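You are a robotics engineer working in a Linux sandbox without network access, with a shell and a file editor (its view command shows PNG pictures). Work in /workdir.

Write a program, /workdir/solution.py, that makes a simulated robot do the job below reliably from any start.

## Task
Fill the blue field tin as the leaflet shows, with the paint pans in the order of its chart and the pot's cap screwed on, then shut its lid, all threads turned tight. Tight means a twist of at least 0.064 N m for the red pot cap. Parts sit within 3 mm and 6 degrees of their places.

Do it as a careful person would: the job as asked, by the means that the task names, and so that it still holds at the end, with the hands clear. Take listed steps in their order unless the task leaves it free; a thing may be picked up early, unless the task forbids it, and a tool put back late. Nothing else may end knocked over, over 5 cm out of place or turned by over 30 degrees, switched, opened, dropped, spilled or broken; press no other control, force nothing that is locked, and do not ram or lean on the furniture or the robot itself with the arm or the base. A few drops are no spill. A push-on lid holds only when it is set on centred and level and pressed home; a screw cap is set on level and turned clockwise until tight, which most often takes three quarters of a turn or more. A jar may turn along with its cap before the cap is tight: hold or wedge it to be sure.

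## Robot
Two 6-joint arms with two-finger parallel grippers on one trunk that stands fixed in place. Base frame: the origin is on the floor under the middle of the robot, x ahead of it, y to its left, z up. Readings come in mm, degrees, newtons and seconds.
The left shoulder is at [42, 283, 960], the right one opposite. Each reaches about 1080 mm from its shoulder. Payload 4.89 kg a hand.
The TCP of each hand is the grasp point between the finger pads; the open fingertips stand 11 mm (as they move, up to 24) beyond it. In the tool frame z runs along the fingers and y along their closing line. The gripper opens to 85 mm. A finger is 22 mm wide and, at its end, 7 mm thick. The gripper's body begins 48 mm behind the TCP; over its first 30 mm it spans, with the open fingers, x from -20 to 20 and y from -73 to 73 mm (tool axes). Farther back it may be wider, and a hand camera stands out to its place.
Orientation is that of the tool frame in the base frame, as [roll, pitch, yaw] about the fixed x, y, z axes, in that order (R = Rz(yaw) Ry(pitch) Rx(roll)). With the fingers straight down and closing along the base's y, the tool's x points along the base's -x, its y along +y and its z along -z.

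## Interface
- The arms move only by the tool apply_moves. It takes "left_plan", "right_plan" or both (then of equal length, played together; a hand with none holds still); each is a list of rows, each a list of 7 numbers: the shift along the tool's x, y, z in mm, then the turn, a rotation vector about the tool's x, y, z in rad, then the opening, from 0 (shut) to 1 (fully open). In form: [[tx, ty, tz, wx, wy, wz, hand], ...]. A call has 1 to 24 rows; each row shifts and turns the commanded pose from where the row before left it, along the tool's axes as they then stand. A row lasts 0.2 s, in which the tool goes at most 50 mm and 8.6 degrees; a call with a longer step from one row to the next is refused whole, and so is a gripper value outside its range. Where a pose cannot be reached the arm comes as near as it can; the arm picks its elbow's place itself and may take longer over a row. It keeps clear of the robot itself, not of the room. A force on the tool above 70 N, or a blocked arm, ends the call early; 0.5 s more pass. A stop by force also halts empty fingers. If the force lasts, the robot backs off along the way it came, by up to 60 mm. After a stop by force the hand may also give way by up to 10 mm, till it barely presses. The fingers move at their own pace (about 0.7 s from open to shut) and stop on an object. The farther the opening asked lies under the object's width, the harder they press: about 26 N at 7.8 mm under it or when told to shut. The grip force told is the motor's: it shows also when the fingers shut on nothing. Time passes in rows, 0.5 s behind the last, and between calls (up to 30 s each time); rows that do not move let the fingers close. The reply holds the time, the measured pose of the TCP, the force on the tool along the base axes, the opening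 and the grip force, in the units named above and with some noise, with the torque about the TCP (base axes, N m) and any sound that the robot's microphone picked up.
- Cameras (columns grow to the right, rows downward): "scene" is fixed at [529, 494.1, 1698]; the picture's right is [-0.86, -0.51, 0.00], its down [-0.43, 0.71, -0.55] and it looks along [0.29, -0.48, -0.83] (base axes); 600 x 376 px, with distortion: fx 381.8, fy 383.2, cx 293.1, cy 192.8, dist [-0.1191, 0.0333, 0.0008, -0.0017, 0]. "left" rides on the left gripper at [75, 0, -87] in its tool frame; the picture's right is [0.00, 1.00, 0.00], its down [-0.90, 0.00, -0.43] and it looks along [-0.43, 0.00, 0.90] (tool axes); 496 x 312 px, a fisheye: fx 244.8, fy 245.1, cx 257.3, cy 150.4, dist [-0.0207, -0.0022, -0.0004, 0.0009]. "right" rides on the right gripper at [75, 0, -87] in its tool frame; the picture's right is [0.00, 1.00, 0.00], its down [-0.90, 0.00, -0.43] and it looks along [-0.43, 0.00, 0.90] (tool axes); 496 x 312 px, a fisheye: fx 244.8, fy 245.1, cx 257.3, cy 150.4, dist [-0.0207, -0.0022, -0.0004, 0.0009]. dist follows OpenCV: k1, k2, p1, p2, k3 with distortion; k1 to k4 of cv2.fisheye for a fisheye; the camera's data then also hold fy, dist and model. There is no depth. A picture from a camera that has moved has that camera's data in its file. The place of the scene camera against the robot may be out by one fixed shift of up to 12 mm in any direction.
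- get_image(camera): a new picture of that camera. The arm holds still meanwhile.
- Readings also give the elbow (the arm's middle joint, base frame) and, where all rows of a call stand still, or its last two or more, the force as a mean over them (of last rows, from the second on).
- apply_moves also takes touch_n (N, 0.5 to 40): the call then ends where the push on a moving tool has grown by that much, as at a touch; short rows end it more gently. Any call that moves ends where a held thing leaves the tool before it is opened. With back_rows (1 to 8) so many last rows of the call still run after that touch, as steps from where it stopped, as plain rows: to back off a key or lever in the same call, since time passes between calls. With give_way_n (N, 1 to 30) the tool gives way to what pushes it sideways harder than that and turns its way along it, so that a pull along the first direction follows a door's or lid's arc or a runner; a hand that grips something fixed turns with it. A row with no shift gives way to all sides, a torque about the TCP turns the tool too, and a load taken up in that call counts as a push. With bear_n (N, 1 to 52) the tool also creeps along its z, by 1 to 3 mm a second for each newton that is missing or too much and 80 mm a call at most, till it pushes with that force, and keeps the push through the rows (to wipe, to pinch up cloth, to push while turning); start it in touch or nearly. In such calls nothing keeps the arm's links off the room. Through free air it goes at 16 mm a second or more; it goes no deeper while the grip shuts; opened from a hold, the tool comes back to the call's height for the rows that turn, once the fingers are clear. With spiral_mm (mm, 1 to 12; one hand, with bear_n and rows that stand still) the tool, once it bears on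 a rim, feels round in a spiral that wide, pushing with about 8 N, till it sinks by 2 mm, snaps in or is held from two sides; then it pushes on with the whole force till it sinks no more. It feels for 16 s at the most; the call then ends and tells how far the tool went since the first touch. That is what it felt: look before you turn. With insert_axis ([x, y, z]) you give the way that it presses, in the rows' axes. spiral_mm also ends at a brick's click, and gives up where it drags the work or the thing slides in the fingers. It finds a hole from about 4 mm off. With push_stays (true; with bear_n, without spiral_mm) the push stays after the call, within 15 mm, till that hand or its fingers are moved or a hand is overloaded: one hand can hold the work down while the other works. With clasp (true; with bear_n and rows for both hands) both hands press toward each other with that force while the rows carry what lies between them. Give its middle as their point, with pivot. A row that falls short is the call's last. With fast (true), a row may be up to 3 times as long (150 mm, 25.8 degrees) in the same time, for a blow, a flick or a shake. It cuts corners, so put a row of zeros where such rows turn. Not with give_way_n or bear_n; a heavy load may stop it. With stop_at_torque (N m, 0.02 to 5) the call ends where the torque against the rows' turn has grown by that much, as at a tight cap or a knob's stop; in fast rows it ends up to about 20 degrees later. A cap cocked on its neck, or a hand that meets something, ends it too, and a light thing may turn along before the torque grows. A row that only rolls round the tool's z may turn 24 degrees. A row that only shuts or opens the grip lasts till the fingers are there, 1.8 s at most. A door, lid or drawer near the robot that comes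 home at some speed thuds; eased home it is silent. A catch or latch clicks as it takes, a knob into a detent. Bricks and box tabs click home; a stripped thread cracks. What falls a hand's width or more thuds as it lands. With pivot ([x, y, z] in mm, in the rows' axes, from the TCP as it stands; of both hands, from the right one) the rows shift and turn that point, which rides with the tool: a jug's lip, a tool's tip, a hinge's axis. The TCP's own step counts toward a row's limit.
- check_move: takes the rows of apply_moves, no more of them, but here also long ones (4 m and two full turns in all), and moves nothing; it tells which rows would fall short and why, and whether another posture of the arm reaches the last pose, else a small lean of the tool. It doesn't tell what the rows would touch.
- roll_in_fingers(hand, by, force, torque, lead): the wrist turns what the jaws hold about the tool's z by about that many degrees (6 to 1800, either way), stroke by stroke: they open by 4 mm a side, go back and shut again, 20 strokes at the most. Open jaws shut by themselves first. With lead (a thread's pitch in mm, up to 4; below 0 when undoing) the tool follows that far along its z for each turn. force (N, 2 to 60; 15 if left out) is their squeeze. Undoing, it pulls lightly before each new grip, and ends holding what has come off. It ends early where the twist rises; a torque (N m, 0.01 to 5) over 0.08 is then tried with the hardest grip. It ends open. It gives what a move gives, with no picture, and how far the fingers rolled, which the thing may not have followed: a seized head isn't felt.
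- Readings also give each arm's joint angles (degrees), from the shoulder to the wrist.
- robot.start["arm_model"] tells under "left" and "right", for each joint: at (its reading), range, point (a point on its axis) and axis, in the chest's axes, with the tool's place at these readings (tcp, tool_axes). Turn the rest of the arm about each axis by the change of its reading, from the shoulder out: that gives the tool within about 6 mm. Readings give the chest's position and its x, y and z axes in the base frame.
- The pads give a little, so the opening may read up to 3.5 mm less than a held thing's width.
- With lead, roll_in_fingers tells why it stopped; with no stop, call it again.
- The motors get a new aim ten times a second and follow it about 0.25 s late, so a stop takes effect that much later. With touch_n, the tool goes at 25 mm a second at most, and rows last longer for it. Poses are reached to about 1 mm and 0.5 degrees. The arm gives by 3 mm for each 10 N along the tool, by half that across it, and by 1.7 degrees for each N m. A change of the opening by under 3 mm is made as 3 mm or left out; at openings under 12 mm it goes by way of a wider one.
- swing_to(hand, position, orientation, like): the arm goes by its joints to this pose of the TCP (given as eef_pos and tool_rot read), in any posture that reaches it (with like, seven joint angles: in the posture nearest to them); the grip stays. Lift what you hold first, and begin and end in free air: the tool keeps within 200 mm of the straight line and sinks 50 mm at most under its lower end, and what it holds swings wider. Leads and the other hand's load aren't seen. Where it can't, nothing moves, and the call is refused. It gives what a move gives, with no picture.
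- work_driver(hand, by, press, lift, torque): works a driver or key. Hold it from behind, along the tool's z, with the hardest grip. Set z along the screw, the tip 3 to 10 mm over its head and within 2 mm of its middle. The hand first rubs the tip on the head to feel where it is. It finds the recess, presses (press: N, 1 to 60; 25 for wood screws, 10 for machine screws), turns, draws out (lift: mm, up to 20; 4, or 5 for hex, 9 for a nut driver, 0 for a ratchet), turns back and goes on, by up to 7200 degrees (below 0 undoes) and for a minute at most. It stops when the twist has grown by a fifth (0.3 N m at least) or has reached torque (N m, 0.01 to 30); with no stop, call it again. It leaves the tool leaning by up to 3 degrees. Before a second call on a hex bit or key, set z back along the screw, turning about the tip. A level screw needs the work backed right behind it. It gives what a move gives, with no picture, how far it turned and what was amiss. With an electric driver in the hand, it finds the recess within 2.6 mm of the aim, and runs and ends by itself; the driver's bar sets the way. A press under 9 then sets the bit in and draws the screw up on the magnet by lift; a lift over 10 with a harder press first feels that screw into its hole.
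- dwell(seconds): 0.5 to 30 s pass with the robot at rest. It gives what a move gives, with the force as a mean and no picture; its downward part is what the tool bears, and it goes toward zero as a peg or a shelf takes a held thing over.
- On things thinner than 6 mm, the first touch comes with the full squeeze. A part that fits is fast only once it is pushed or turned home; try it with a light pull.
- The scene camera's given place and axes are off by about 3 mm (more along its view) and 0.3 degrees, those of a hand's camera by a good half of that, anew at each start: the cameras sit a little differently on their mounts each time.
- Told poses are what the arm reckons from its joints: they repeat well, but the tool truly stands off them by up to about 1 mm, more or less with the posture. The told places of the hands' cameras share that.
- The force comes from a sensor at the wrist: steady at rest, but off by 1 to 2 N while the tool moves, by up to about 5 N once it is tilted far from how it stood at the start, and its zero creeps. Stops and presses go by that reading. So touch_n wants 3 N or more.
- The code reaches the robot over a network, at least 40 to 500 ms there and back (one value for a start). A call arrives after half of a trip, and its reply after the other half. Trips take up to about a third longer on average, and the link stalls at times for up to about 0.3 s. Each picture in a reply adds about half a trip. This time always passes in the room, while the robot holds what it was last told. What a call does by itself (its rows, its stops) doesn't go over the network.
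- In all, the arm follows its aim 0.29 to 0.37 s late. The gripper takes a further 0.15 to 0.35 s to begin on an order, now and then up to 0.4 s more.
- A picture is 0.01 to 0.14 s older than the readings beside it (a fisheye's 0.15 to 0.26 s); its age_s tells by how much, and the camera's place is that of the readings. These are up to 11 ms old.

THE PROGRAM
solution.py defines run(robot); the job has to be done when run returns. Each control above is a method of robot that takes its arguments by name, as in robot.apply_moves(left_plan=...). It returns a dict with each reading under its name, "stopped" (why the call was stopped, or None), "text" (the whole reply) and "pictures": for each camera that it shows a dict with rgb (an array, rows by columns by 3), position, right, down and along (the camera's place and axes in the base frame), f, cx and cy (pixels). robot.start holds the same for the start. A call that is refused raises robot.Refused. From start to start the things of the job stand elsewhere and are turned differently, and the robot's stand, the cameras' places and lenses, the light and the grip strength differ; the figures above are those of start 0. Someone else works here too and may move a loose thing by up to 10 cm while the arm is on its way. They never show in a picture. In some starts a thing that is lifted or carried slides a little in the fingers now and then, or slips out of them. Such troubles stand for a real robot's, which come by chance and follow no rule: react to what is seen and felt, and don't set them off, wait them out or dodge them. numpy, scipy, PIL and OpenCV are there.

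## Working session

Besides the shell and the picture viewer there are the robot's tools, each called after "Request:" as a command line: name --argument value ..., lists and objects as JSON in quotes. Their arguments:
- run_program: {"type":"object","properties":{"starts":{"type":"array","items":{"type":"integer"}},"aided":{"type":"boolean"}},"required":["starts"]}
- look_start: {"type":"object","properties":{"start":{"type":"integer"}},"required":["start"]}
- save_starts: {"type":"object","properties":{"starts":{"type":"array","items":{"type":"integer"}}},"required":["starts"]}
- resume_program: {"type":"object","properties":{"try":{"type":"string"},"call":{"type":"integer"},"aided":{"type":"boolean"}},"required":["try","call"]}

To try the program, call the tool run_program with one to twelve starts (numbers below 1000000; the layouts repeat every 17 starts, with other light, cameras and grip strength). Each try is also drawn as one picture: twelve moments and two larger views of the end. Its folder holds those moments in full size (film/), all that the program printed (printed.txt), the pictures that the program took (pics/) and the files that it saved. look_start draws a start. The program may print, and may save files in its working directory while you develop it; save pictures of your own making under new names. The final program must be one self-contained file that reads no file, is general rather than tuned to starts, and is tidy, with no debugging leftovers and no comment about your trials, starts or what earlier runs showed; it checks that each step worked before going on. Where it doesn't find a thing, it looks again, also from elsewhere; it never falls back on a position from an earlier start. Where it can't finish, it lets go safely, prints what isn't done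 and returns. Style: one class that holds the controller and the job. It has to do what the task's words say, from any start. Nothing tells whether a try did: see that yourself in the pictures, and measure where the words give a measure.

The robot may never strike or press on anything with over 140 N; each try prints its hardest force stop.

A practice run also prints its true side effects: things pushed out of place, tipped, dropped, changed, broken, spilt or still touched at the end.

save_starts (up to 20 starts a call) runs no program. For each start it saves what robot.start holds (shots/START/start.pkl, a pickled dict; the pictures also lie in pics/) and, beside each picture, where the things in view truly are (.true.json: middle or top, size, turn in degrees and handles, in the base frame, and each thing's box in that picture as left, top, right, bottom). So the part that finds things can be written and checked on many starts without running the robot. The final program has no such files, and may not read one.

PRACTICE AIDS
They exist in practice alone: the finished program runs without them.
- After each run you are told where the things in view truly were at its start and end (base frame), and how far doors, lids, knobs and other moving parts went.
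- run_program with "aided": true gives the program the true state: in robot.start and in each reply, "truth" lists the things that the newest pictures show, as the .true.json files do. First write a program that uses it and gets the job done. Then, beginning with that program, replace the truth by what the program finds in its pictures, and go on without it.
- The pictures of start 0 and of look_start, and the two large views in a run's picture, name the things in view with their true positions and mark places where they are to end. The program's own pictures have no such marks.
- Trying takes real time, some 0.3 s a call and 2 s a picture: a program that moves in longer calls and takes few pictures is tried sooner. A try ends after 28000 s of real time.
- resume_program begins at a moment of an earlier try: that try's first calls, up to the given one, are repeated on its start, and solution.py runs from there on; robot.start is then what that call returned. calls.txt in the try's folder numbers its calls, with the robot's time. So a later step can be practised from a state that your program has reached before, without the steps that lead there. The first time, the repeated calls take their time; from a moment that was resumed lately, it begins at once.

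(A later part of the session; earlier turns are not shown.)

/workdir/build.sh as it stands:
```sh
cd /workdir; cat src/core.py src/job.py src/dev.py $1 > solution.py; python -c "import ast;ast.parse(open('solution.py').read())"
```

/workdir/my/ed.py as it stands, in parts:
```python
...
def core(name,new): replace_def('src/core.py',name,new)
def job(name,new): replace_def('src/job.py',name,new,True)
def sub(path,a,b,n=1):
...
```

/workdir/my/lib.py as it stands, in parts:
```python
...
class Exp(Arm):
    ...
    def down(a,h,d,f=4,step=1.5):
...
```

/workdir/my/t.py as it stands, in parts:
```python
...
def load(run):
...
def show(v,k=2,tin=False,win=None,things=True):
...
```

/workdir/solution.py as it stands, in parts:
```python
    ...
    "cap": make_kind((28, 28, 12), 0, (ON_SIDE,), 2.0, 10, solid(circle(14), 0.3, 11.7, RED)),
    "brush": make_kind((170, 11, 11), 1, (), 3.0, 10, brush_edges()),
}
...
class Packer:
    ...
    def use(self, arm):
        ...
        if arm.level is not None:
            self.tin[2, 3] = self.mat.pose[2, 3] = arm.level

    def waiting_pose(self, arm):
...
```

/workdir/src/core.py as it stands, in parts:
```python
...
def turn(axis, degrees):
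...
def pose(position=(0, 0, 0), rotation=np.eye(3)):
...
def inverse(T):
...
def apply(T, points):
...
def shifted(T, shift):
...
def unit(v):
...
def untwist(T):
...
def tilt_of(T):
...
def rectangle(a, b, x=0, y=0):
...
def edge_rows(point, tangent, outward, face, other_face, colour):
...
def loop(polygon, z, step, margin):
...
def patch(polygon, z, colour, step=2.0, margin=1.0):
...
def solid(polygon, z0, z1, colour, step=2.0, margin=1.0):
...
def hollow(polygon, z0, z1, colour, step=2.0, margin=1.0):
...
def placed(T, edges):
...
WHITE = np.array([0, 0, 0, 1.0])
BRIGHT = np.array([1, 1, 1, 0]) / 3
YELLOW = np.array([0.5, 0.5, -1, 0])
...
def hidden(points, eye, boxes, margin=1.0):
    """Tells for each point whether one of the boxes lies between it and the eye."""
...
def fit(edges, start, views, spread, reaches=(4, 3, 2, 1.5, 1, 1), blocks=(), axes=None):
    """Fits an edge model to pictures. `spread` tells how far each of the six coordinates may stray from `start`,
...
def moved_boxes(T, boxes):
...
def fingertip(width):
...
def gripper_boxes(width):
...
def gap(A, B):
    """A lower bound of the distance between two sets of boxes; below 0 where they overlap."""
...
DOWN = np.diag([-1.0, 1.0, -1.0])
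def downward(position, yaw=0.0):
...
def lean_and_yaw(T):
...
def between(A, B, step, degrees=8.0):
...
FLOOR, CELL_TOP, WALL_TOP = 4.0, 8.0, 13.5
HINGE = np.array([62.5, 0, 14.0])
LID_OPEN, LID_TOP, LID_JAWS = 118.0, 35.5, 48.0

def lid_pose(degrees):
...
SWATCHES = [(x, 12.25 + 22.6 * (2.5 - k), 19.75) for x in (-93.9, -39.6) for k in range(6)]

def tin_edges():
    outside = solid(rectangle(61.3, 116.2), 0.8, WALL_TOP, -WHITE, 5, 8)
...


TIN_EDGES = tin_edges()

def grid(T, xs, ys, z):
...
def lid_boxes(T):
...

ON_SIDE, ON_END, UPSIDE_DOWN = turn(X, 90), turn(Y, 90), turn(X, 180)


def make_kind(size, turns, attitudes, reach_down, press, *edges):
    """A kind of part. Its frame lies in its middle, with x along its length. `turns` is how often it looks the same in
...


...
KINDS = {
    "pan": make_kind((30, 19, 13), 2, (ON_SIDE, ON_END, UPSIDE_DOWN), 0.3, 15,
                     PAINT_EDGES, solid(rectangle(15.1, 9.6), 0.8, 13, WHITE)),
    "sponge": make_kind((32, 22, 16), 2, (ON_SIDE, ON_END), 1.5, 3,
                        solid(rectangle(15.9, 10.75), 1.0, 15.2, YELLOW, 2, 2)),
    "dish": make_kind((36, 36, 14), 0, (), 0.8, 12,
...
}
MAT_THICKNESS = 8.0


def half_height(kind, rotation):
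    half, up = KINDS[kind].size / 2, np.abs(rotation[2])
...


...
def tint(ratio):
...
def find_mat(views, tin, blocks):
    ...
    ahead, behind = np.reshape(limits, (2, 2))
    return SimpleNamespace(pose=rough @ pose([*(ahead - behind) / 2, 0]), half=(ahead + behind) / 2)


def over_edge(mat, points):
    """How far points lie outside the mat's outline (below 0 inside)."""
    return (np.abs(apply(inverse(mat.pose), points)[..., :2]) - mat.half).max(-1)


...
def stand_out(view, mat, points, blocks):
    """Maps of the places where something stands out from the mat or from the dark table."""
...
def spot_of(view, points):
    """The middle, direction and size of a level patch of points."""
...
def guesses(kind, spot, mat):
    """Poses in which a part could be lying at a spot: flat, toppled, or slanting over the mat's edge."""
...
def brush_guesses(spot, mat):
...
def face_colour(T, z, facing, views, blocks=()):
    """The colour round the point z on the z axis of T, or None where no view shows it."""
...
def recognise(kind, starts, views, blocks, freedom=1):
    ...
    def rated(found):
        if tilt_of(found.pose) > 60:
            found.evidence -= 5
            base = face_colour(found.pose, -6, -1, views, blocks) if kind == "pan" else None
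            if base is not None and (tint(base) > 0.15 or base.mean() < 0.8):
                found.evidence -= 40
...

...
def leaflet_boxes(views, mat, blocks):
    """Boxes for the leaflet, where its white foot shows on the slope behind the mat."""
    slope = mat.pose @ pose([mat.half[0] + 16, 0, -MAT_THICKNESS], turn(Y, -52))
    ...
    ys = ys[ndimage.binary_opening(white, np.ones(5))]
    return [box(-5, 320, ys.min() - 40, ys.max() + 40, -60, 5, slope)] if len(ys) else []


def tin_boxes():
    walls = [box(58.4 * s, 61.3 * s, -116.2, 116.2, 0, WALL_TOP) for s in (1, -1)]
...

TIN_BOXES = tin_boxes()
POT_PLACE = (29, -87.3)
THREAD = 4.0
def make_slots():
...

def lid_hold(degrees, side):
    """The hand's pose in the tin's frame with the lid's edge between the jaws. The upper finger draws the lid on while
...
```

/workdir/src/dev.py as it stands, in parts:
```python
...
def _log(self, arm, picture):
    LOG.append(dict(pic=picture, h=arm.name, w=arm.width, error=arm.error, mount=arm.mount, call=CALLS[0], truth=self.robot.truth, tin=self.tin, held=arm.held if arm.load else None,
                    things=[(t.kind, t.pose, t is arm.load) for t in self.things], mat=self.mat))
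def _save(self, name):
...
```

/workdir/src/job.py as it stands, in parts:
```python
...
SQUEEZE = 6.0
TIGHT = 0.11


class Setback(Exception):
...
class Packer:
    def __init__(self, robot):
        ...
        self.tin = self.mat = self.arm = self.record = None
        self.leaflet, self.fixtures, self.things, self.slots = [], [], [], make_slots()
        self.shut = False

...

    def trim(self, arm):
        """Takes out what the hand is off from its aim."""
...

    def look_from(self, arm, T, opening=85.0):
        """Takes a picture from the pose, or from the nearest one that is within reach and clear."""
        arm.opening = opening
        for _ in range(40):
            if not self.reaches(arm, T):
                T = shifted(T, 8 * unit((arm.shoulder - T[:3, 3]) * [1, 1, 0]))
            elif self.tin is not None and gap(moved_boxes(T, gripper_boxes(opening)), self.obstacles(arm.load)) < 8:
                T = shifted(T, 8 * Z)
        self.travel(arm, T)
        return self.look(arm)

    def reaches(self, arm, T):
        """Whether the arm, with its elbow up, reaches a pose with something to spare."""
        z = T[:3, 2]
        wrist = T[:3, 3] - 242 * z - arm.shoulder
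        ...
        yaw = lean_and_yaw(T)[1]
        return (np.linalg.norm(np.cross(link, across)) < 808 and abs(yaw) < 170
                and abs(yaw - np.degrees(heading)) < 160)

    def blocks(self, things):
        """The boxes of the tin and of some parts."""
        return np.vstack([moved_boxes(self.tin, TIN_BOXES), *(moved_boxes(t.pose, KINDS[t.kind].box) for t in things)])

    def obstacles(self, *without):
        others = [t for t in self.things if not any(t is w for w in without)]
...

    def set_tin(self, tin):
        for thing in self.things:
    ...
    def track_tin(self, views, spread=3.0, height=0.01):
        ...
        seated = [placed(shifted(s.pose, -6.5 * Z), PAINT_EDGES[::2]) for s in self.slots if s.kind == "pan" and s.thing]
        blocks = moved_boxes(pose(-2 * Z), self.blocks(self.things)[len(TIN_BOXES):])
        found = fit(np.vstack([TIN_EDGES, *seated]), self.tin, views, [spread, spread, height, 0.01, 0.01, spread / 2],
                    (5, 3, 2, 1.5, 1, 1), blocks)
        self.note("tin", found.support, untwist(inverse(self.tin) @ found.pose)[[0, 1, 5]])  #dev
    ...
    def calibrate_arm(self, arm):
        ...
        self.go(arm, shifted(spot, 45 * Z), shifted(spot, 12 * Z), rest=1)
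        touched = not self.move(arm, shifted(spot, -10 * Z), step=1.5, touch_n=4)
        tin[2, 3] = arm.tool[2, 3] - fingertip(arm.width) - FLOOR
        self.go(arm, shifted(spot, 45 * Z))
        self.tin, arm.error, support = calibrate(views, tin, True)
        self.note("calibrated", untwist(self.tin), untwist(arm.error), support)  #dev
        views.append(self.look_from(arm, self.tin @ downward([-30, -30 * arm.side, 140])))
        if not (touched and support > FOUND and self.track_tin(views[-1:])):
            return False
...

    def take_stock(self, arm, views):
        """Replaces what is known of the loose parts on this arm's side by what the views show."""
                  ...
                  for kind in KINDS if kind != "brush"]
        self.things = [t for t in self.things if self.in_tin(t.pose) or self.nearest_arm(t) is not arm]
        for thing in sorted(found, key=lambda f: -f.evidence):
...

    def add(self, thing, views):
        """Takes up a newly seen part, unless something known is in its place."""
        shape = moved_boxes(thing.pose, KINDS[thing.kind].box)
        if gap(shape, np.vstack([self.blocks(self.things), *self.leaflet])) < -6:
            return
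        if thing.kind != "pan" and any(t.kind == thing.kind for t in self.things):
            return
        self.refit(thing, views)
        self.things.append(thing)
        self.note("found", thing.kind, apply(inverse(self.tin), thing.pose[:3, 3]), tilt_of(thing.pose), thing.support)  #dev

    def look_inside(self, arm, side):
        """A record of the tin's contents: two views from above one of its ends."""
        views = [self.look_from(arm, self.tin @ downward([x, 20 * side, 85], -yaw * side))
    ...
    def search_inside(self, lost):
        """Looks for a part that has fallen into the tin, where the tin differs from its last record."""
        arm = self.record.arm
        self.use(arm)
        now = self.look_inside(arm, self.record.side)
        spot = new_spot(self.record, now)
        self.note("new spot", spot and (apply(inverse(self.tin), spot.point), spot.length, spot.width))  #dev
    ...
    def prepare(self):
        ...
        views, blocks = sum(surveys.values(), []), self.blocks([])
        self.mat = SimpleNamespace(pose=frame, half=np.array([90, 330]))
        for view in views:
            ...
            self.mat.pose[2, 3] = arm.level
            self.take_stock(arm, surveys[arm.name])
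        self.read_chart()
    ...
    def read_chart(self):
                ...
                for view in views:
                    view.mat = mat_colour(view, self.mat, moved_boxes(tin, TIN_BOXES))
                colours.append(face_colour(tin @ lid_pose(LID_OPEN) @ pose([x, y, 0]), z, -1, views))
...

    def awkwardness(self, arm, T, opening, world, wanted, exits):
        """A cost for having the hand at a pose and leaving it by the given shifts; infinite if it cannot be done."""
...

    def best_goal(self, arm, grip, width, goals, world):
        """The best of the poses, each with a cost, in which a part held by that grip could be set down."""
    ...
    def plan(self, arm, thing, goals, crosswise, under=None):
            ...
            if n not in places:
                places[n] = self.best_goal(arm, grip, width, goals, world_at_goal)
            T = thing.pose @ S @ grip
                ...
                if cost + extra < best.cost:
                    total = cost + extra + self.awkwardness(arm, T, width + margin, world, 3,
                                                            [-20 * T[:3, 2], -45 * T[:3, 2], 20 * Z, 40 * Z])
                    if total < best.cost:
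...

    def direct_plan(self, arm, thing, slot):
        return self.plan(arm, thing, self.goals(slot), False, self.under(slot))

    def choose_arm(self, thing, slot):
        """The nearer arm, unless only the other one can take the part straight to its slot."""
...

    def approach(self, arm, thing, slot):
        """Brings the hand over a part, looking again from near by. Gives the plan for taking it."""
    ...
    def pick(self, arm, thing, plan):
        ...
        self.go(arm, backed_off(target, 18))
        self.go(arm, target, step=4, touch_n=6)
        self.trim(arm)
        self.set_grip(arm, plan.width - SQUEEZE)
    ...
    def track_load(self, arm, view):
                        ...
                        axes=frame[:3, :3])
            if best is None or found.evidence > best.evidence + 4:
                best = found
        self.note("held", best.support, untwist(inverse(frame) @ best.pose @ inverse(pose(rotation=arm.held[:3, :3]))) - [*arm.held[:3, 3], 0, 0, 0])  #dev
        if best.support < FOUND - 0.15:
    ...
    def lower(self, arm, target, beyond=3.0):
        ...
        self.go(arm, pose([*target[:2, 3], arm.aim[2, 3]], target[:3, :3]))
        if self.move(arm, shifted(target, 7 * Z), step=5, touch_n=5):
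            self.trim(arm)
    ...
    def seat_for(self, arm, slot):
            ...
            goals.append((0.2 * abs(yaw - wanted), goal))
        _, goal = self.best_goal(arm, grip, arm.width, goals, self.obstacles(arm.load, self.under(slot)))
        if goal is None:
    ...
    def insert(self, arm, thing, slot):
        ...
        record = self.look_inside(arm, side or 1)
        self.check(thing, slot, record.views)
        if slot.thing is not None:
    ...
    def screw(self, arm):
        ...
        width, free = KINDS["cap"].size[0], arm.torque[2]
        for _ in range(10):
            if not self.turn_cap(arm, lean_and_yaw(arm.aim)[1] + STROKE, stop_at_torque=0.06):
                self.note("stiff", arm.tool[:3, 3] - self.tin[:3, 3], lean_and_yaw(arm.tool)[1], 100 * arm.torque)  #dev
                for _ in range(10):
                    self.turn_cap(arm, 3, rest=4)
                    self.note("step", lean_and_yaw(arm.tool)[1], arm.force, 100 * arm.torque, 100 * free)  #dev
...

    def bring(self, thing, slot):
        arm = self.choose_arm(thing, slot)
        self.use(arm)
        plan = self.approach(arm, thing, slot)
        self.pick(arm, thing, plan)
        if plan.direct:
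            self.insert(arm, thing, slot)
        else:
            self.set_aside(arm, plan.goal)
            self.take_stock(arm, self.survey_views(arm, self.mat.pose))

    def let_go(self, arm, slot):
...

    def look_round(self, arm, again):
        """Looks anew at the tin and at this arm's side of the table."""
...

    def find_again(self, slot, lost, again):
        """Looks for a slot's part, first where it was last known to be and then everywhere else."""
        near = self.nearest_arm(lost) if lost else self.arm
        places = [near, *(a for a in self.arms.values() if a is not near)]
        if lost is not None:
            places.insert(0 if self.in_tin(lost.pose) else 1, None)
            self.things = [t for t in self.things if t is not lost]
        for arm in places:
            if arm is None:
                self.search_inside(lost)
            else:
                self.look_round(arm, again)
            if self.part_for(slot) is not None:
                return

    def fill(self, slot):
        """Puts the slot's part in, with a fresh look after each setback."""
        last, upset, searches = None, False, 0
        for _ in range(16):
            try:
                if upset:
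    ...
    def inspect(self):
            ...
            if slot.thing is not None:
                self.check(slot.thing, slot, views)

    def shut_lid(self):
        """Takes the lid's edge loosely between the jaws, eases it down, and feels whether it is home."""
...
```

View /workdir/pics/s1.png

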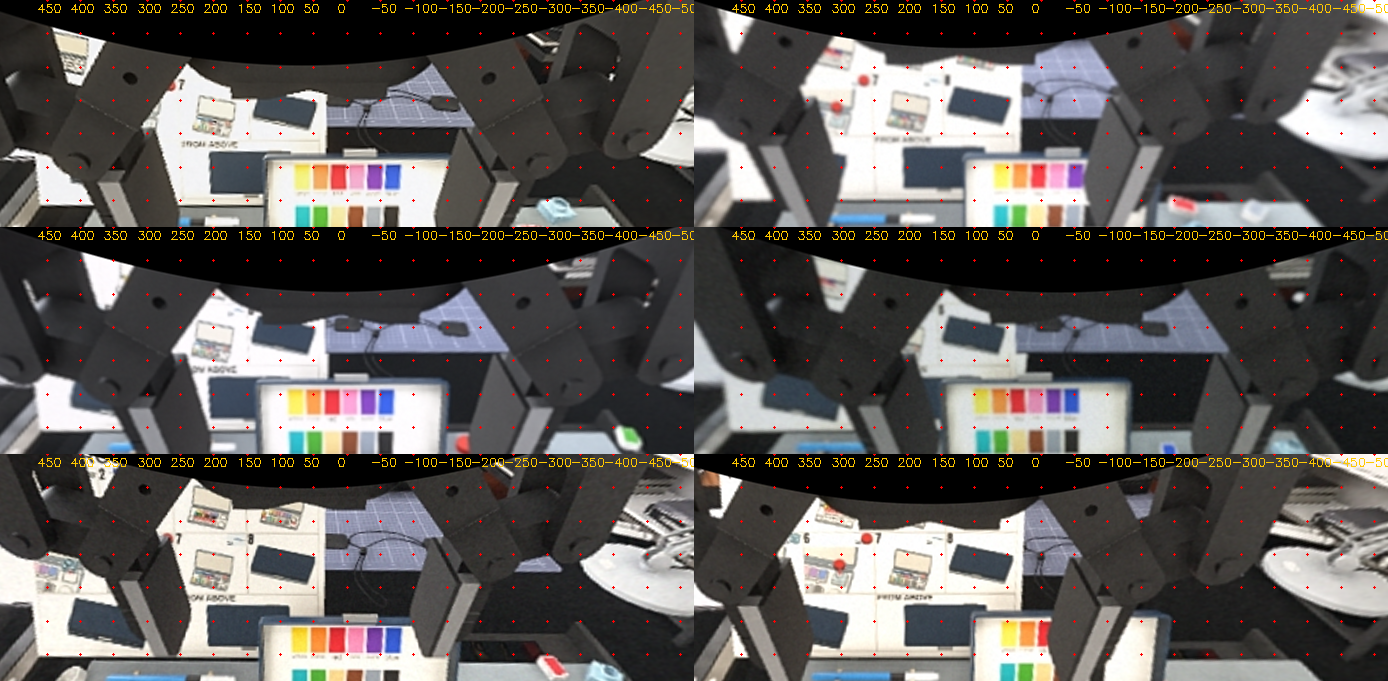

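```bash
cd /workdir && cp src/core.py my/core_021.py && cp src/job.py my/job_021.py && cat > my/e7.py <<'EOF'
import sys; sys.path.insert(0,'my')
from ed import *
# ---- core ----
sub('core','LID_OPEN, LID_TOP, LID_JAWS = 118.0, 35.5, 48.0','LID_OPEN, LID_UP, LID_TOP, LID_JAWS = 118.0, 78.0, 35.5, 48.0')
core('tin_edges','''
def tray_edges():
    outside = solid(rectangle(61.3, 116.2), 0.8, WALL_TOP, -WHITE, 5, 8)
    return np.vstack([hollow(rectangle(58.4, 113.5), FLOOR, WALL_TOP, WHITE, 5, 8), outside[outside[:, 0] < 60]])


def chart_edges():
    chart = np.vstack([patch(rectangle(16.1, 9.5, x, y), z, -WHITE, 9, 1) for x, y, z in SWATCHES])
    chart[:, 9:12] *= -1
    return chart


def tin_edges(lid):
    return np.vstack([tray_edges(), placed(lid_pose(lid), chart_edges())])
''')
sub('core','TIN_EDGES = tin_edges()','TIN_EDGES = tin_edges(LID_OPEN)')
core('tin_boxes','''
def tin_boxes(lid):
    walls = [box(58.4 * s, 61.3 * s, -116.2, 116.2, 0, WALL_TOP) for s in (1, -1)]
    walls += [box(-61.3, 61.3, 113.5 * s, 116.2 * s, 0, WALL_TOP) for s in (1, -1)]
    cradles = [box(-9.5, 9.5, y - 2.5, y + 2.5, 0, 23.5) for y in (61.9, -38.3)]
    return np.array([box(-59, 59, -114, 114, 0, CELL_TOP), *walls, *cradles, *lid_boxes(lid_pose(lid))])
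''')
sub('core','TIN_BOXES = tin_boxes()\n','')
core('lid_hold','''
def lid_hold(degrees, drawn, side):
    """The hand's pose in the tin's frame with the lid's edge between the jaws. With `drawn` at 1 the upper finger
    lies against the lid, at 0 the lower one; near the end the lid slides off the lower finger's tip."""
    depth = np.interp(degrees, (1.5, 8, 22, 55, 65), (1, 9, 20, 20, 14))
    R = turn(Y, -np.interp(degrees, (10, 70), (55, 24))) @ turn(Z, 90 * side) @ DOWN
    edge = apply(lid_pose(degrees), [-124, 60 * side, 22.5 * drawn])
    return pose(edge - R @ [0, side * LID_JAWS * (0.5 - drawn), fingertip(LID_JAWS) - depth], R)
''')
core('spots','''
def spots(view, mat, area, blocks):
    """The patches in an area that may be parts."""
    points = grid(area.pose, *(np.arange(-h, h, 1.25) for h in area.half), 6)
    for found in stand_out(view, mat, points, blocks):
        labels, count = ndimage.label(found)
        for k in range(1, count + 1):
            yield spot_of(view, points[labels == k])
''')
sub('core','''def over_edge(mat, points):
    """How far points lie outside the mat's outline (below 0 inside)."""
    return (np.abs(apply(inverse(mat.pose), points)[..., :2]) - mat.half).max(-1)''',
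'''def area_at(T, x, y, half_x, half_y):
    return SimpleNamespace(pose=T @ pose([x, y, 0]), half=np.array([half_x, half_y]))


def over_edge(area, points):
    """How far points lie outside an area, such as the mat (below 0 inside)."""
    return (np.abs(apply(inverse(area.pose), points)[..., :2]) - area.half).max(-1)''')
sub('core','return SimpleNamespace(pose=rough @ pose([*(ahead - behind) / 2, 0]), half=(ahead + behind) / 2)','return area_at(rough, *(ahead - behind) / 2, *(ahead + behind) / 2)')
sub('core','''    return [box(-5, 320, ys.min() - 40, ys.max() + 40, -60, 5, slope)] if len(ys) else []''',
'''    if not len(ys):
        return []
    outer = ys[np.abs(ys).argmax()]
    return [box(-5, 320, outer + 20 * np.sign(outer), outer - LEAFLET_WIDTH * np.sign(outer), -60, 5, slope)]''')
sub('core','''    """Boxes for the leaflet, where its white foot shows on the slope behind the mat."""''','''    """Boxes for the leaflet, whose white foot shows on the slope behind the mat where the lid does not hide it."""''')
sub('core','MAT_THICKNESS = 8.0','MAT_THICKNESS, LEAFLET_WIDTH = 8.0, 440.0')
core('make_kind','''
def make_kind(size, turns, attitudes, reach_down, press, *edges, seated=None, leeway=(2.6, 5)):
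    """A kind of part. Its frame lies in its middle, with x along its length. `turns` is how often it looks the same in
    one turn about z (0 if round), `attitudes` are the ways it can lie other than upright, `reach_down` is how far
    below its middle the fingertips go and `press` is the push that takes it into its place. There it is measured by
    the edges `seated` and may seem off by `leeway` (mm, degrees)."""
    half = np.array(size) / 2
    edges = placed(pose(-half[2] * Z), np.vstack(edges))
    return SimpleNamespace(size=2 * half, turns=turns, attitudes=attitudes, reach_down=reach_down, press=press,
                           edges=edges, seated=edges if seated is None else seated, leeway=leeway,
                           box=box(*np.c_[-half, half].ravel()),
                           alike=[pose(rotation=turn(Z, a)) for a in range(0, 360, 360 // (turns or 24))])
''')
sub('core','''solid(rectangle(15.9, 10.75), 1.0, 15.2, YELLOW, 2, 2)),''','''solid(rectangle(16.1, 11.1), 1.2, 14.8, YELLOW, 2, 2), seated=sponge_top(), leeway=(1.3, 2.4)),''')
sub('core','''ON_SIDE, ON_END, UPSIDE_DOWN =''','''def sponge_top():
    """The rim of the sponge's top: against what lies behind it or, where a side shows, against that side's shade."""
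    point, tangent, out = loop(rectangle(16.1, 11.2), 6.8, 2, 2)
    steep = out - 0.15 * Z
    return np.vstack([edge_rows(point, tangent, out, -steep, 0 * Z, YELLOW),
                      edge_rows(point, tangent, out, steep, 0 * Z, BRIGHT)])


ON_SIDE, ON_END, UPSIDE_DOWN =''')
sub('core','''        if tilt_of(found.pose) > 60:
            found.evidence -= 5
            base = face_colour(found.pose, -6, -1, views, blocks) if kind == "pan" else None
            if base is not None and (tint(base) > 0.15 or base.mean() < 0.8):''','''        tilt = tilt_of(found.pose)
        if tilt > 60:
            found.evidence -= tilt / 18
            base = face_colour(found.pose, -6, -1, views, blocks) if kind == "pan" else None
            if base is not None and (tint(base) > 0.15 or base.mean() < (1.07 if tilt > 140 else 0.8)):''')
# ---- job ----
sub('job','''        self.leaflet, self.fixtures, self.things, self.slots = [], [], [], make_slots()
        self.shut = False''','''        self.leaflet, self.fixtures, self.things, self.doubts, self.slots = [], [], [], [], make_slots()
        self.lid = LID_OPEN''')
sub('job','''    def trim(self, arm):''','''    def feel(self, arm, target, step, touch_n):
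        """Goes toward a pose. Gives the hand's place at a touch that a second try bears out, or None if it got there."""
        touch = None
        while not self.move(arm, target, step=step, touch_n=touch_n):
            self.note("felt", (arm.tool[:3, 3] - target[:3, 3]), arm.force)  #dev
            if touch is not None and (arm.tool[:3, 3] - touch) @ unit(target[:3, 3] - touch) < 1.5:
                return touch
            touch = arm.tool[:3, 3]

    def trim(self, arm):''')
job('look_from','''
    def look_from(self, arm, T, opening=85.0):
        """Takes a picture from the pose, or from a near one that is within reach and clear."""
        arm.opening = opening
        for _ in range(60):
            outward = unit((T[:3, 3] - arm.shoulder) * [1, 1, 0])
            if not self.reaches(arm, T):
                leaning = pose(T[:3, 3], turn(np.cross(outward, Z), 4) @ T[:3, :3])
                T = leaning if lean_of(T) < 22 else shifted(T, -8 * outward)
            elif self.tin is not None and gap(moved_boxes(T, gripper_boxes(opening)), self.obstacles(arm.load)) < 8:
                T = shifted(T, 8 * Z)
        self.travel(arm, T)
        return self.look(arm)
''')
sub('job','''    def reaches(self, arm, T):
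        """Whether the arm, with its elbow up, reaches a pose with something to spare."""''','''    def reaches(self, arm, T, spare=0):
        """Whether the arm, with its elbow up, reaches a pose with something to spare (mm and degrees)."""''')
sub('job','''        return (np.linalg.norm(np.cross(link, across)) < 808 and abs(yaw) < 170
                and abs(yaw - np.degrees(heading)) < 160)''','''        return (np.linalg.norm(np.cross(link, across)) < 812 - spare and abs(yaw) < 176 - spare
                and abs(yaw - np.degrees(heading)) < 168 - spare)''')
job('blocks','''
    def blocks(self, things):
        """The boxes of the tin and of some parts."""
        return np.vstack([moved_boxes(self.tin, tin_boxes(self.lid)), boxes_of(things)])
''')
sub('core','''def half_height(''','''def boxes_of(things):
    return np.reshape([moved_boxes(t.pose, KINDS[t.kind].box) for t in things], (-1, 15))


def half_height(''')
job('travel','''
    def ways(self, start, target):
        """Ways from one pose to another, the plain ones first: straight, over the top, round the front of the lid,
        and the same after drawing the hand back at either end."""
        def in_front(T):
            return shifted(T, -max(0, apply(inverse(self.tin), T[:3, 3])[0] + 20) * self.tin[:3, 0])

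        for out, back in sorted(itertools.product((0, 70, 150), repeat=2), key=sum):
            ends = backed_off(start, out), backed_off(target, back)
            for rise in (None, 0, 30, 70, 130):
                top = max(T[2, 3] for T in ends) + (rise or 0)
                a, b = (T if rise is None else pose([*T[:2, 3], top], T[:3, :3]) for T in ends)
                for detour in ([], [in_front(a)], [in_front(b)], [in_front(a), in_front(b)]):
                    path = [start, ends[0], a, *detour, b, ends[1], target]
                    yield [q for p, q in zip(path, path[1:]) if not np.allclose(p, q)] or [target]

    def travel(self, arm, target):
        """Goes to a pose by the first way that keeps the hand and its load clear of everything known."""
        if self.tin is None:
            return self.go(arm, target, rest=2)
        body, world = gripper_boxes(max(arm.opening, arm.width)), self.obstacles(arm.load)
        if arm.load:
            body = np.vstack([body, moved_boxes(arm.held, KINDS[arm.load.kind].box)])

        def clearance(T):
            return gap(moved_boxes(T, body), world)

        start = arm.aim
        need, spare = min(6, clearance(start), clearance(target)) - 0.5, 0 if self.reaches(arm, start) else -9
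        for path in self.ways(start, target):
            poses = (T for p, q in zip([start] + path, path) for T in between(p, q, 8, 5))
            if all(self.reaches(arm, T, spare) and clearance(T) > need for T in poses):
                return self.go(arm, *path, step=30 if arm.load else 40, rest=2)
        raise Setback(f"the {arm.name} hand has no free way")
''')
job('serves','''
    def may_work(self, arm, point):
        """Whether the hand can work at a point without getting near the other, waiting hand."""
        return arm.side * apply(inverse(self.mat.pose), point)[1] > -240

    def serves(self, arm, point):
        """Whether the hand can work at a point from straight above."""
        return self.may_work(arm, point) and all(self.reaches(arm, downward(point + z * Z), 8) for z in (15, 80))
''')
sub('job','''    def set_tin(self, tin):''','''    def behind_lid(self, T):
        return over_edge(area_at(self.tin, 170, 0, 108, 150), T[:3, 3]) < 0

    def set_tin(self, tin):''')
sub('job','''        blocks = moved_boxes(pose(-2 * Z), self.blocks(self.things)[len(TIN_BOXES):])
        found = fit(np.vstack([TIN_EDGES, *seated]), self.tin, views, [spread, spread, height, 0.01, 0.01, spread / 2],
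                    (5, 3, 2, 1.5, 1, 1), blocks)''','''        found = fit(np.vstack([tin_edges(self.lid), *seated]), self.tin, views,
                    [spread, spread, height, 0.01, 0.01, spread / 2], (5, 3, 2, 1.5, 1, 1),
                    moved_boxes(pose(-2 * Z), boxes_of(self.things)))''')
sub('job','''        touched = not self.move(arm, shifted(spot, -10 * Z), step=1.5, touch_n=4)
        tin[2, 3] = arm.tool[2, 3] - fingertip(arm.width) - FLOOR
        self.go(arm, shifted(spot, 45 * Z))
''','''        touch = self.feel(arm, shifted(spot, -10 * Z), 1.5, 4)
        self.go(arm, shifted(spot, 45 * Z))
        if touch is None:
            return False
        tin[2, 3] = touch[2] - fingertip(arm.width) - FLOOR
''')
sub('job','if not (touched and support > FOUND and self.track_tin(views[-1:])):','if not (support > FOUND and self.track_tin(views[-1:])):')
job('take_stock','''
    def side_of(self, arm):
        return area_at(self.mat.pose, 35, 250 * arm.side, 195, 250)

    def take_stock(self, area, views):
        """Replaces what is known of the loose parts in an area by what the views show."""
        views, blocks = [v for v in views if v.mat is not None], self.blocks([])
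        seen = []
        for view in views:
            for spot in spots(view, self.mat, area, np.vstack([blocks, *self.leaflet])):
                if spot.width > 8 and 15 < spot.length < 190 and not self.in_tin(pose(spot.point)) and all(
                        np.linalg.norm(spot.point - s.point) > 6 for s in seen):
                    seen.append(spot)
        found = [recognise("brush", brush_guesses(s, self.mat), views, blocks) for s in seen
                 if s.length > 80 and s.width < 35]
        found += [recognise(kind, guesses(kind, s, self.mat), views, blocks) for s in seen if s.length < 62
                  for kind in KINDS if kind != "brush"]
        self.things = [t for t in self.things if self.in_tin(t.pose) or over_edge(area, t.pose[:3, 3]) > 0]
        for thing in sorted(found, key=lambda f: -f.evidence):
            if thing.support > FOUND and thing.evidence > 8:
                self.add(thing, views)
''')
job('add','''
    def add(self, thing, views):
        """Takes up a newly seen part, unless something known is in its place or close looks there have failed."""
        if gap(boxes_of([thing]), np.vstack([self.blocks(self.things), *self.leaflet])) < -6:
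            return
        if thing.kind != "pan" and any(t.kind == thing.kind for t in self.things):
            return
        if sum(np.linalg.norm(thing.pose[:3, 3] - point) < 10 for point in self.doubts) > 1:
            return
        self.refit(thing, views)
        self.things.append(thing)
        self.note("found", thing.kind, apply(inverse(self.tin), thing.pose[:3, 3]), tilt_of(thing.pose), thing.support)  #dev
''')
sub('job','''        arm = self.record.arm
        self.use(arm)
''','''        arm = self.record.arm
        self.stand_lid(LID_OPEN)
        self.use(arm)
''')
sub('job','self.mat = SimpleNamespace(pose=frame, half=np.array([90, 330]))','self.mat = area_at(frame, 0, 0, 90, 330)')
sub('job','self.take_stock(arm, surveys[arm.name])','self.take_stock(self.side_of(arm), surveys[arm.name])')
sub('job','moved_boxes(tin, TIN_BOXES))','moved_boxes(tin, tin_boxes(LID_OPEN)))')
job('awkwardness','''
    def awkwardness(self, arm, T, widths, world, wanted, exits, spare):
        """A cost for working the fingers between two widths at a pose and leaving it by the given shifts. It is
        infinite if that cannot be done with `spare` mm of reach and a tenth as much room."""
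        if lean_of(T) > 54 + (8 - spare) or not all(self.reaches(arm, shifted(T, d), spare) for d in (0, *exits)):
            return np.inf
        body = np.vstack([gripper_boxes(widths[0])[:8:4], gripper_boxes(widths[1])])
        clearance = min(gap(moved_boxes(shifted(T, d), body), world) for d in (0, *exits))
        if clearance < 0.15 * spare - 0.7:
            return np.inf
        return 3 * max(0, wanted - clearance) + 0.1 * lean_of(T) + 0.005 * abs(lean_and_yaw(T)[1])
''')
job('best_goal','''
    def best_goal(self, arm, grip, width, goals, world, spare):
        """The best of the poses, each with a cost, in which a part held by that grip could be set down."""
        best = (np.inf, None)
        for cost, goal in goals:
            T = goal @ grip
            if cost + 0.15 * lean_of(T) < best[0]:
                cost += 0.05 * lean_of(T) + self.awkwardness(arm, T, (width - 2, width + 5), world, 2,
                                                             [15 * Z, 32 * Z], spare)
                best = min(best, (cost, goal), key=lambda b: b[0])
        return best
''')
sub('job','''self.best_goal(arm, grip, width, goals, world_at_goal)''','''self.best_goal(arm, grip, width, goals, world_at_goal, SPARE)''')
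sub('job','''                    total = cost + extra + self.awkwardness(arm, T, width + margin, world, 3,
                                                            [-20 * T[:3, 2], -45 * T[:3, 2], 20 * Z, 40 * Z])''','''                    total = cost + extra + self.awkwardness(arm, T, (width - 2, width + margin), world, 3,
                                                            [-20 * T[:3, 2], -45 * T[:3, 2], 20 * Z, 40 * Z], SPARE)''')
sub('job','self.best_goal(arm, grip, arm.width, goals, self.obstacles(arm.load, self.under(slot)))','self.best_goal(arm, grip, arm.width, goals, self.obstacles(arm.load, self.under(slot)), 0)')
sub('job','lean_of(T) > 54 + (8 - spare)','lean_of(T) > 68 - spare')
sub('job','downward(point + z * Z), 8)','downward(point + z * Z), SPARE)')
sub('job','TIGHT = 0.11\n','TIGHT = 0.11\nSPARE = 8.0\n')
job('direct_plan','''
    def plan_for(self, arm, thing, slot, attitudes):
        """A plan to take a part to its slot (with no attitudes given) or to set it aside in one of the attitudes."""
        if attitudes:
            return self.plan(arm, thing, self.staging_goals(arm, thing, slot, attitudes), True)
        if self.lid > LID_OPEN - 10:
            return self.plan(arm, thing, self.goals(slot), False, self.under(slot))
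''')
s=open('src/job.py').read()
i=s.index('    def choose_arm('); j=s.index('    def approach(')
s=s[:i]+'''    def choose_plan(self, arms, thing, slot):
        """A plan for one of the arms to take a part to its slot or, where one grip cannot do that, to a place from
        which it can be done."""
        for attitudes, arm in itertools.product(([], [np.eye(3)], [ON_SIDE, ON_SIDE.T]), arms):
            plan = self.may_work(arm, thing.pose[:3, 3]) and self.plan_for(arm, thing, slot, attitudes)
            if plan:
                plan.arm, plan.direct = arm, not attitudes
                self.note("PLAN", slot.name, arm.name, plan.direct, plan.cost, "flat" * thing.flat, np.r_[lean_and_yaw(thing.pose @ plan.turned @ plan.grip)], np.r_[lean_and_yaw(plan.goal @ plan.grip)], plan.opening, inverse(plan.grip)[:3, 3])  #dev
                return plan
        raise Setback(f"the {slot.name} cannot be taken where it lies")

'''+s[j:]
open('src/job.py','w').write(s)
job('approach','''
    def approach(self, thing, slot):
        """Brings a hand over a part, looking again from near by. Gives the plan for taking it."""
        views, arms = [], self.arms_near(thing.pose)

        def measure():
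            before = thing.pose
            self.refit(thing, views)
            change = np.linalg.norm(untwist(inverse(before) @ thing.pose).reshape(2, 3), axis=1)
            self.note("close look", thing.support, "flat" * thing.flat, tilt_of(thing.pose), untwist(inverse(before) @ thing.pose))  #dev
            if thing.support < FOUND - 0.05 or change[0] > 10:
                self.doubts.append(before[:3, 3])
                raise Setback(f"the {slot.name} is not where it was")
            if self.part_for(slot) is not thing:
                raise Setback(f"from near by the {slot.name} has another colour")
            return (change < [3, 5]).all()

        if not thing.flat:
            self.use(arms[0])
            views += [self.look_from(self.arm, downward(thing.pose[:3, 3] + 85 * Z, yaw), 50) for yaw in (70, -70)]
            measure()
        for _ in range(3):
            plan = self.choose_plan(arms, thing, slot)
            self.use(plan.arm)
            plan.arm.opening = plan.opening
            self.travel(plan.arm, backed_off(thing.pose @ plan.turned @ plan.grip, 45))
            views.append(self.look(plan.arm))
            if measure():
                return plan
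        raise Setback(f"the {slot.name} cannot be measured")
''')
job('nearest_arm','''
    def arms_near(self, T):
        """Both arms, first the one on whose side of the mat the pose lies."""
        return sorted(self.arms.values(), key=lambda arm: -arm.side * apply(inverse(self.mat.pose), T[:3, 3])[1])
''')
sub('job','''        self.go(arm, target, step=4, touch_n=6)
''','''        if self.feel(arm, target, 4, 6) is not None:
            raise Setback(f"the fingers meet something on their way to the {thing.kind}")
''')
sub('job','''            if best is None or found.evidence > best.evidence + 4:
                best = found
        self.note("held"''','''            if best is None or found.support > best.support + 0.12:
                best = found
        self.note("held"''')
sub('job','''        if self.move(arm, shifted(target, 7 * Z), step=5, touch_n=5):''','''        if self.feel(arm, shifted(target, 7 * Z), 5, 5) is None:''')
sub('job','''                for _ in range(10):
                    self.turn_cap(arm, 3, rest=4)
                    self.note("step", lean_and_yaw(arm.tool)[1], arm.force, 100 * arm.torque, 100 * free)  #dev
                    if arm.torque[2] - free > TIGHT:
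                        return''','''                twists = []
                for _ in range(15):
                    self.turn_cap(arm, 2, rest=4)
                    twists.append(arm.torque[2] - free)
                    self.note("step", lean_and_yaw(arm.tool)[1], arm.force, 100 * arm.torque, 100 * free)  #dev
                    if len(twists) > 1 and min(twists[-2:]) > TIGHT:
                        return''')
job('check','''
    def check(self, thing, slot, views, leeway):
        """Measures a part that was put into a slot, and marks the slot as filled only if it sits well."""
        kind = KINDS[thing.kind]
        goal = min((T for _, T in self.goals(slot)), key=lambda T: np.linalg.norm(untwist(inverse(T) @ thing.pose)))
        goal = shifted(goal, -THREAD * Z * (slot.kind == "cap"))
        blocks = self.blocks([t for t in self.things if t is not thing and t is not self.under(slot)])
        found = None
        for start in [goal] + [goal @ pose(2 * Z, turn(axis, 12)) for axis in (X, -X, Y, -Y)]:
            other = fit(kind.seated, start, views, [2, 2, 2, 6, 6, 4], (4, 3, 2, 1.5, 1, 1), blocks)
            if found is None or other.support > found.support + 0.1:
                found = other
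        off = untwist(inverse(goal) @ found.pose) * [1, 1, 1, slot.kind != "brush", 1, kind.turns > 0]
        self.note("check", slot.name, found.support, off)  #dev
        sits = found.support > FOUND and (np.linalg.norm(off.reshape(2, 3), axis=1) < leeway).all()
        slot.thing = thing if sits else None
        thing.pose, thing.flat = (goal, True) if sits else (found.pose, False)
        if found.support < FOUND:
            raise Setback(f"the {slot.name} is not to be seen in its place")
''')
sub('job','self.check(thing, slot, record.views)','self.check(thing, slot, record.views, KINDS[slot.kind].leeway)')
sub('job','self.check(slot.thing, slot, views)','self.check(slot.thing, slot, views, (3, 6))')
job('bring','''
    def bring(self, thing, slot):
        self.stand_lid(LID_UP if self.behind_lid(thing.pose) else LID_OPEN)
        plan = self.approach(thing, slot)
        self.pick(plan.arm, thing, plan)
        if plan.direct:
            self.insert(plan.arm, thing, slot)
        else:
            self.set_aside(plan.arm, plan.goal)
            self.take_stock(self.side_of(plan.arm), self.survey_views(plan.arm, self.mat.pose))
''')
job('look_round','''
    def find_tin_again(self, arm):
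        self.use(arm)
        if not self.track_tin([self.look_from(arm, self.tin @ downward([-30, 20 * arm.side, 170]))]):
            self.search_tin(arm)

    def search_side(self, arm, lost, again):
        """Looks anew at this arm's side of the table, and with more care round the place where a part was lost."""
        self.find_tin_again(arm)
        views = self.survey_views(arm, self.mat.pose, again)
        if lost is not None and not self.in_tin(lost.pose) and self.arms_near(lost.pose)[0] is arm:
            above = np.r_[lost.pose[:2, 3], self.tin[2, 3] + 150]
            views += [self.look_from(arm, downward(above, yaw)) for yaw in (80, -80)]
        self.take_stock(self.side_of(arm), views)

    def search_behind(self):
        """Stands the lid up and looks at what it has hidden."""
        self.stand_lid(LID_UP)
        views = [self.look_from(self.arm, self.tin @ downward([150, y, 140], yaw))
                 for y, yaw in ((40, 90), (-40, 90), (-40, -90), (40, -90))]
        self.take_stock(area_at(self.tin, 170, 0, 108, 170), views)
''')
job('find_again','''
    def find_again(self, slot, lost, again):
        """Looks for a slot's part, first where it was last known to be and then everywhere else."""
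        near, far = self.arms_near(lost.pose if lost else self.arm.tool)
        self.things = [t for t in self.things if t is not lost]
        searches = {1: lambda: self.search_side(near, lost, again), 3: lambda: self.search_side(far, lost, again),
                    0 if lost is None or self.behind_lid(lost.pose) else 4: self.search_behind}
        if lost is not None:
            searches[0 if self.in_tin(lost.pose) else 2] = lambda: self.search_inside(lost)
        for rank in sorted(searches):
            searches[rank]()
            if self.part_for(slot) is not None:
                return
        self.doubts.clear()
''')
sub('job','''        last, upset, searches = None, False, 0
''','''        last, upset, searches = None, False, 0
        self.doubts.clear()
''')
job('shut_lid','''
    def lead_lid(self, holds, *onward):
        """Takes the lid's edge loosely between the jaws and leads it through some holds, each an angle and which
        finger lies against the lid. The hand then goes on by some shifts in the tin's frame and draws back."""
        arm = min(self.arms.values(), key=lambda a: np.linalg.norm(a.shoulder - self.tin[:3, 3]))
        self.find_tin_again(arm)
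        path = [self.tin @ lid_hold(*hold, arm.side) for hold in [(self.lid, 0.5), *holds]]
        path = [backed_off(path[0], 55), *path, *(shifted(path[-1], self.tin[:3, :3] @ d) for d in onward)]
        arm.opening = LID_JAWS
        self.travel(arm, path[0])
        self.play(arm, [T for a, b in zip(path, path[1:]) for T in between(a, b, 5, 4)], touch_n=12)
        self.go(arm, backed_off(arm.aim, 55), step=10)

    def stand_lid(self, degrees):
        """Stands the lid at an angle at which it stays by itself, and measures that angle by the chart."""
        for _ in range(3):
            if abs(self.lid - degrees) < 4:
                return
            drawn = degrees < self.lid
            angles = np.linspace(self.lid, degrees if drawn else degrees + 1, 7)
            self.lead_lid([*((angle, drawn) for angle in angles), (degrees, 0.5)])
            view = self.look_from(self.arm, self.tin @ downward([-50, 0, 130]))
            found = max((fit(chart_edges(), self.tin @ lid_pose(angle), [view], [1, 1, 1, 0.01, 4, 0.01],
                             axes=self.tin[:3, :3]) for angle in range(66, 123, 4)), key=lambda f: f.evidence)
            angle = untwist(inverse(self.tin) @ found.pose)[4]
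            self.note("lid stands", found.support, angle)  #dev
            if found.support < FOUND - 0.1:
                raise Setback("the lid does not stand open")
            self.lid = LID_OPEN if angle > LID_OPEN - 1 else angle
            self.track_tin([view])
        if abs(self.lid - degrees) > 10:
            raise Setback("the lid does not stay where it is put")

    def shut_lid(self):
        """Eases the lid down, and feels whether it is home."""
        for _ in range(3):
            drawn = [(angle, 1) for angle in np.linspace(self.lid, 65, 9)]
            self.lead_lid(drawn + [(angle, 0) for angle in (55, 47, 39, 31, 22, 17, 12, 8, 4, 1.5)], -25 * X)
            arm = self.arm
            spot = self.tin @ downward([-45, 0, LID_TOP + fingertip(0)], 90 * arm.side)
            arm.opening = 0
            self.go(arm, shifted(arm.aim, 40 * Z), shifted(spot, 110 * Z), rest=2)
            if self.feel(arm, shifted(spot, -5 * Z), 5, 4) is not None:
                self.move(arm, rest=8, bear_n=6)
            height = arm.tool[2, 3] - spot[2, 3]
            self.note("lid", height)  #dev
            self.go(arm, shifted(spot, 110 * Z))
            if abs(height) < 2:
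                self.lid = 0
                return
        raise Setback("the lid does not shut")
''')
EOF
python my/e7.py && sh build.sh && python -m pyflakes solution.py 2>/dev/null | head; python -c "import solution" ; grep -n "nearest_arm\|TIN_BOXES\|direct_plan\|look_round\|choose_arm\|self.shut\b" src/*.py my/t.py
```

```text
my/t.py:80:        v.mat=l['mat'] and mat_colour(v,l['mat'],np.vstack([moved_boxes(l['tin'],TIN_BOXES)]+[moved_boxes(P,KINDS[k].box) for k,P,h in l['things']]))
```

```bash
cd /workdir && cat > my/e8.py <<'EOF'
import sys; sys.path.insert(0,'my')
from ed import *
sub('job','''            self.tin[2, 3] = self.mat.pose[2, 3] = arm.level''','''            self.mat.pose[2, 3] = arm.level
            self.set_tin(shifted(self.tin, (arm.level - self.tin[2, 3]) * Z))''')
sub('job','0 if lost is None or self.behind_lid(lost.pose) else 4','0 if lost and self.behind_lid(lost.pose) else 4')
sub('core','"brush": make_kind((170, 11, 11), 1, (), 3.0,','"brush": make_kind((170, 11, 11), 1, (), 2.5,')
EOF
python my/e8.py; sed -i 's/moved_boxes(l\[.tin.\],TIN_BOXES)/moved_boxes(l["tin"],tin_boxes(l.get("lid",118)))/' my/t.py; sed -i 's/mat=self.mat))/mat=self.mat, lid=self.lid))/' src/dev.py; sh build.sh
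cat > my/off.py <<'EOF'
import sys,pickle,time,glob; sys.path.insert(0,'.')
from solution import *
def load(path):
    j=Packer.__new__(Packer); vars(j).update(pickle.load(open(path,'rb'))); j.lid=getattr(j,'lid',118.0); j.doubts=[]
    slope=j.mat.pose@pose([j.mat.half[0]+16,0,-8],turn(Y,-52)); j.leaflet=[box(-5,320,480,20,-60,5,slope)]; j.fixtures[2]=j.leaflet[0]
    def go(arm,*path,**k):
        arm.aim=arm.tool=path[-1]; arm.width=arm.opening; j.paths.append(len(path))
    j.paths=[]; j.go=go; j.look=lambda arm:None; j.note=lambda *a:None
    return j
def thing(j,kind,x,y,yaw,tilt=0,z=None):
    R=turn(Y,tilt)@turn(Z,yaw); lv=0 if x<150 else -8
    return SimpleNamespace(kind=kind,pose=j.tin@pose([x,y,lv+half_height(kind,R)],R),flat=tilt==0,paint=None,support=1)
def attempt(j,t,slot):
    j.things.append(t); t0=time.time()
    try:
        p=j.choose_plan(j.arms_near(t.pose),t,slot); T=t.pose@p.turned@p.grip
        out='%s direct %s cost %.1f lean %s yaw %.0f w %.0f goal lean %.0f'%(p.arm.name,p.direct,p.cost,lean_and_yaw(T)[0].round(),lean_and_yaw(T)[1],p.width,lean_of(p.goal@p.grip))
        a=p.arm; a.aim=a.tool=j.waiting_pose(a); a.opening=p.opening; j.paths=[]
        j.travel(a,backed_off(T,45)); a.aim=shifted(T,35*Z); a.load=t; a.held=inverse(p.grip); a.width=a.opening=p.width
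        try: j.travel(a,shifted(p.goal@p.grip,34*Z))
        finally: a.load=None
        out+=' paths %s'%j.paths
    except Setback as e: out=locals().get('out','')+' FAIL '+str(e)
    j.things=[x for x in j.things if x is not t]; return out+' (%.0fs)'%(time.time()-t0)
if __name__=='__main__':
    j=load('runs/021_start37/state/252.pkl')
    for lid in (78,70):
        j.lid=lid
        print(lid,attempt(j,thing(j,'pan',165,-37,110,33),j.slots[5]))
    j.lid=78
    for a in j.arms.values():
        a.aim=a.tool=j.waiting_pose(a)
        for y,yaw in ((40,90),(-40,90),(-40,-90),(40,-90)):
            j.look_from(a,j.tin@downward([150,y,140],yaw)); print(a.name,apply(inverse(j.tin),a.aim[:3,3]).round(),lean_of(a.aim).round(),apply(inverse(j.tin),(a.aim@a.mount)[:3,3]).round())
    j=load('runs/021_start42/state/190.pkl'); j.lid=78; j.things=[t for t in j.things if not j.behind_lid(t.pose)]
    print(attempt(j,thing(j,'pan',160,-134,63,23),j.slots[5])); print(attempt(j,thing(j,'cap',160,-78,0,24),j.slots[5]))
    j.lid=118; print(attempt(j,thing(j,'pan',191,-215,92,0),j.slots[5]))
EOF
python my/off.py
```

```text
78  FAIL the paint pan 6 cannot be taken where it lies (66s)
70  FAIL the paint pan 6 cannot be taken where it lies (59s)Traceback (most recent call last):
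  File "/workdir/my/off.py", line 34, in <module>
    j.look_from(a,j.tin@downward([150,y,140],yaw)); print(a.name,apply(inverse(j.tin),a.aim[:3,3]).round(),lean_of(a.aim).round(),apply(inverse(j.tin),(a.aim@a.mount)[:3,3]).round())
    ~~~~~~~~~~~^^^^^^^^^^^^^^^^^^^^^^^^^^^^^^^^^^^
  File "/workdir/solution.py", line 817, in look_from
    self.travel(arm, T)
    ~~~~~~~~~~~^^^^^^^^
  File "/workdir/solution.py", line 871, in travel
    raise Setback(f"the {arm.name} hand has no free way")
solution.Setback: the left hand has no free way
```

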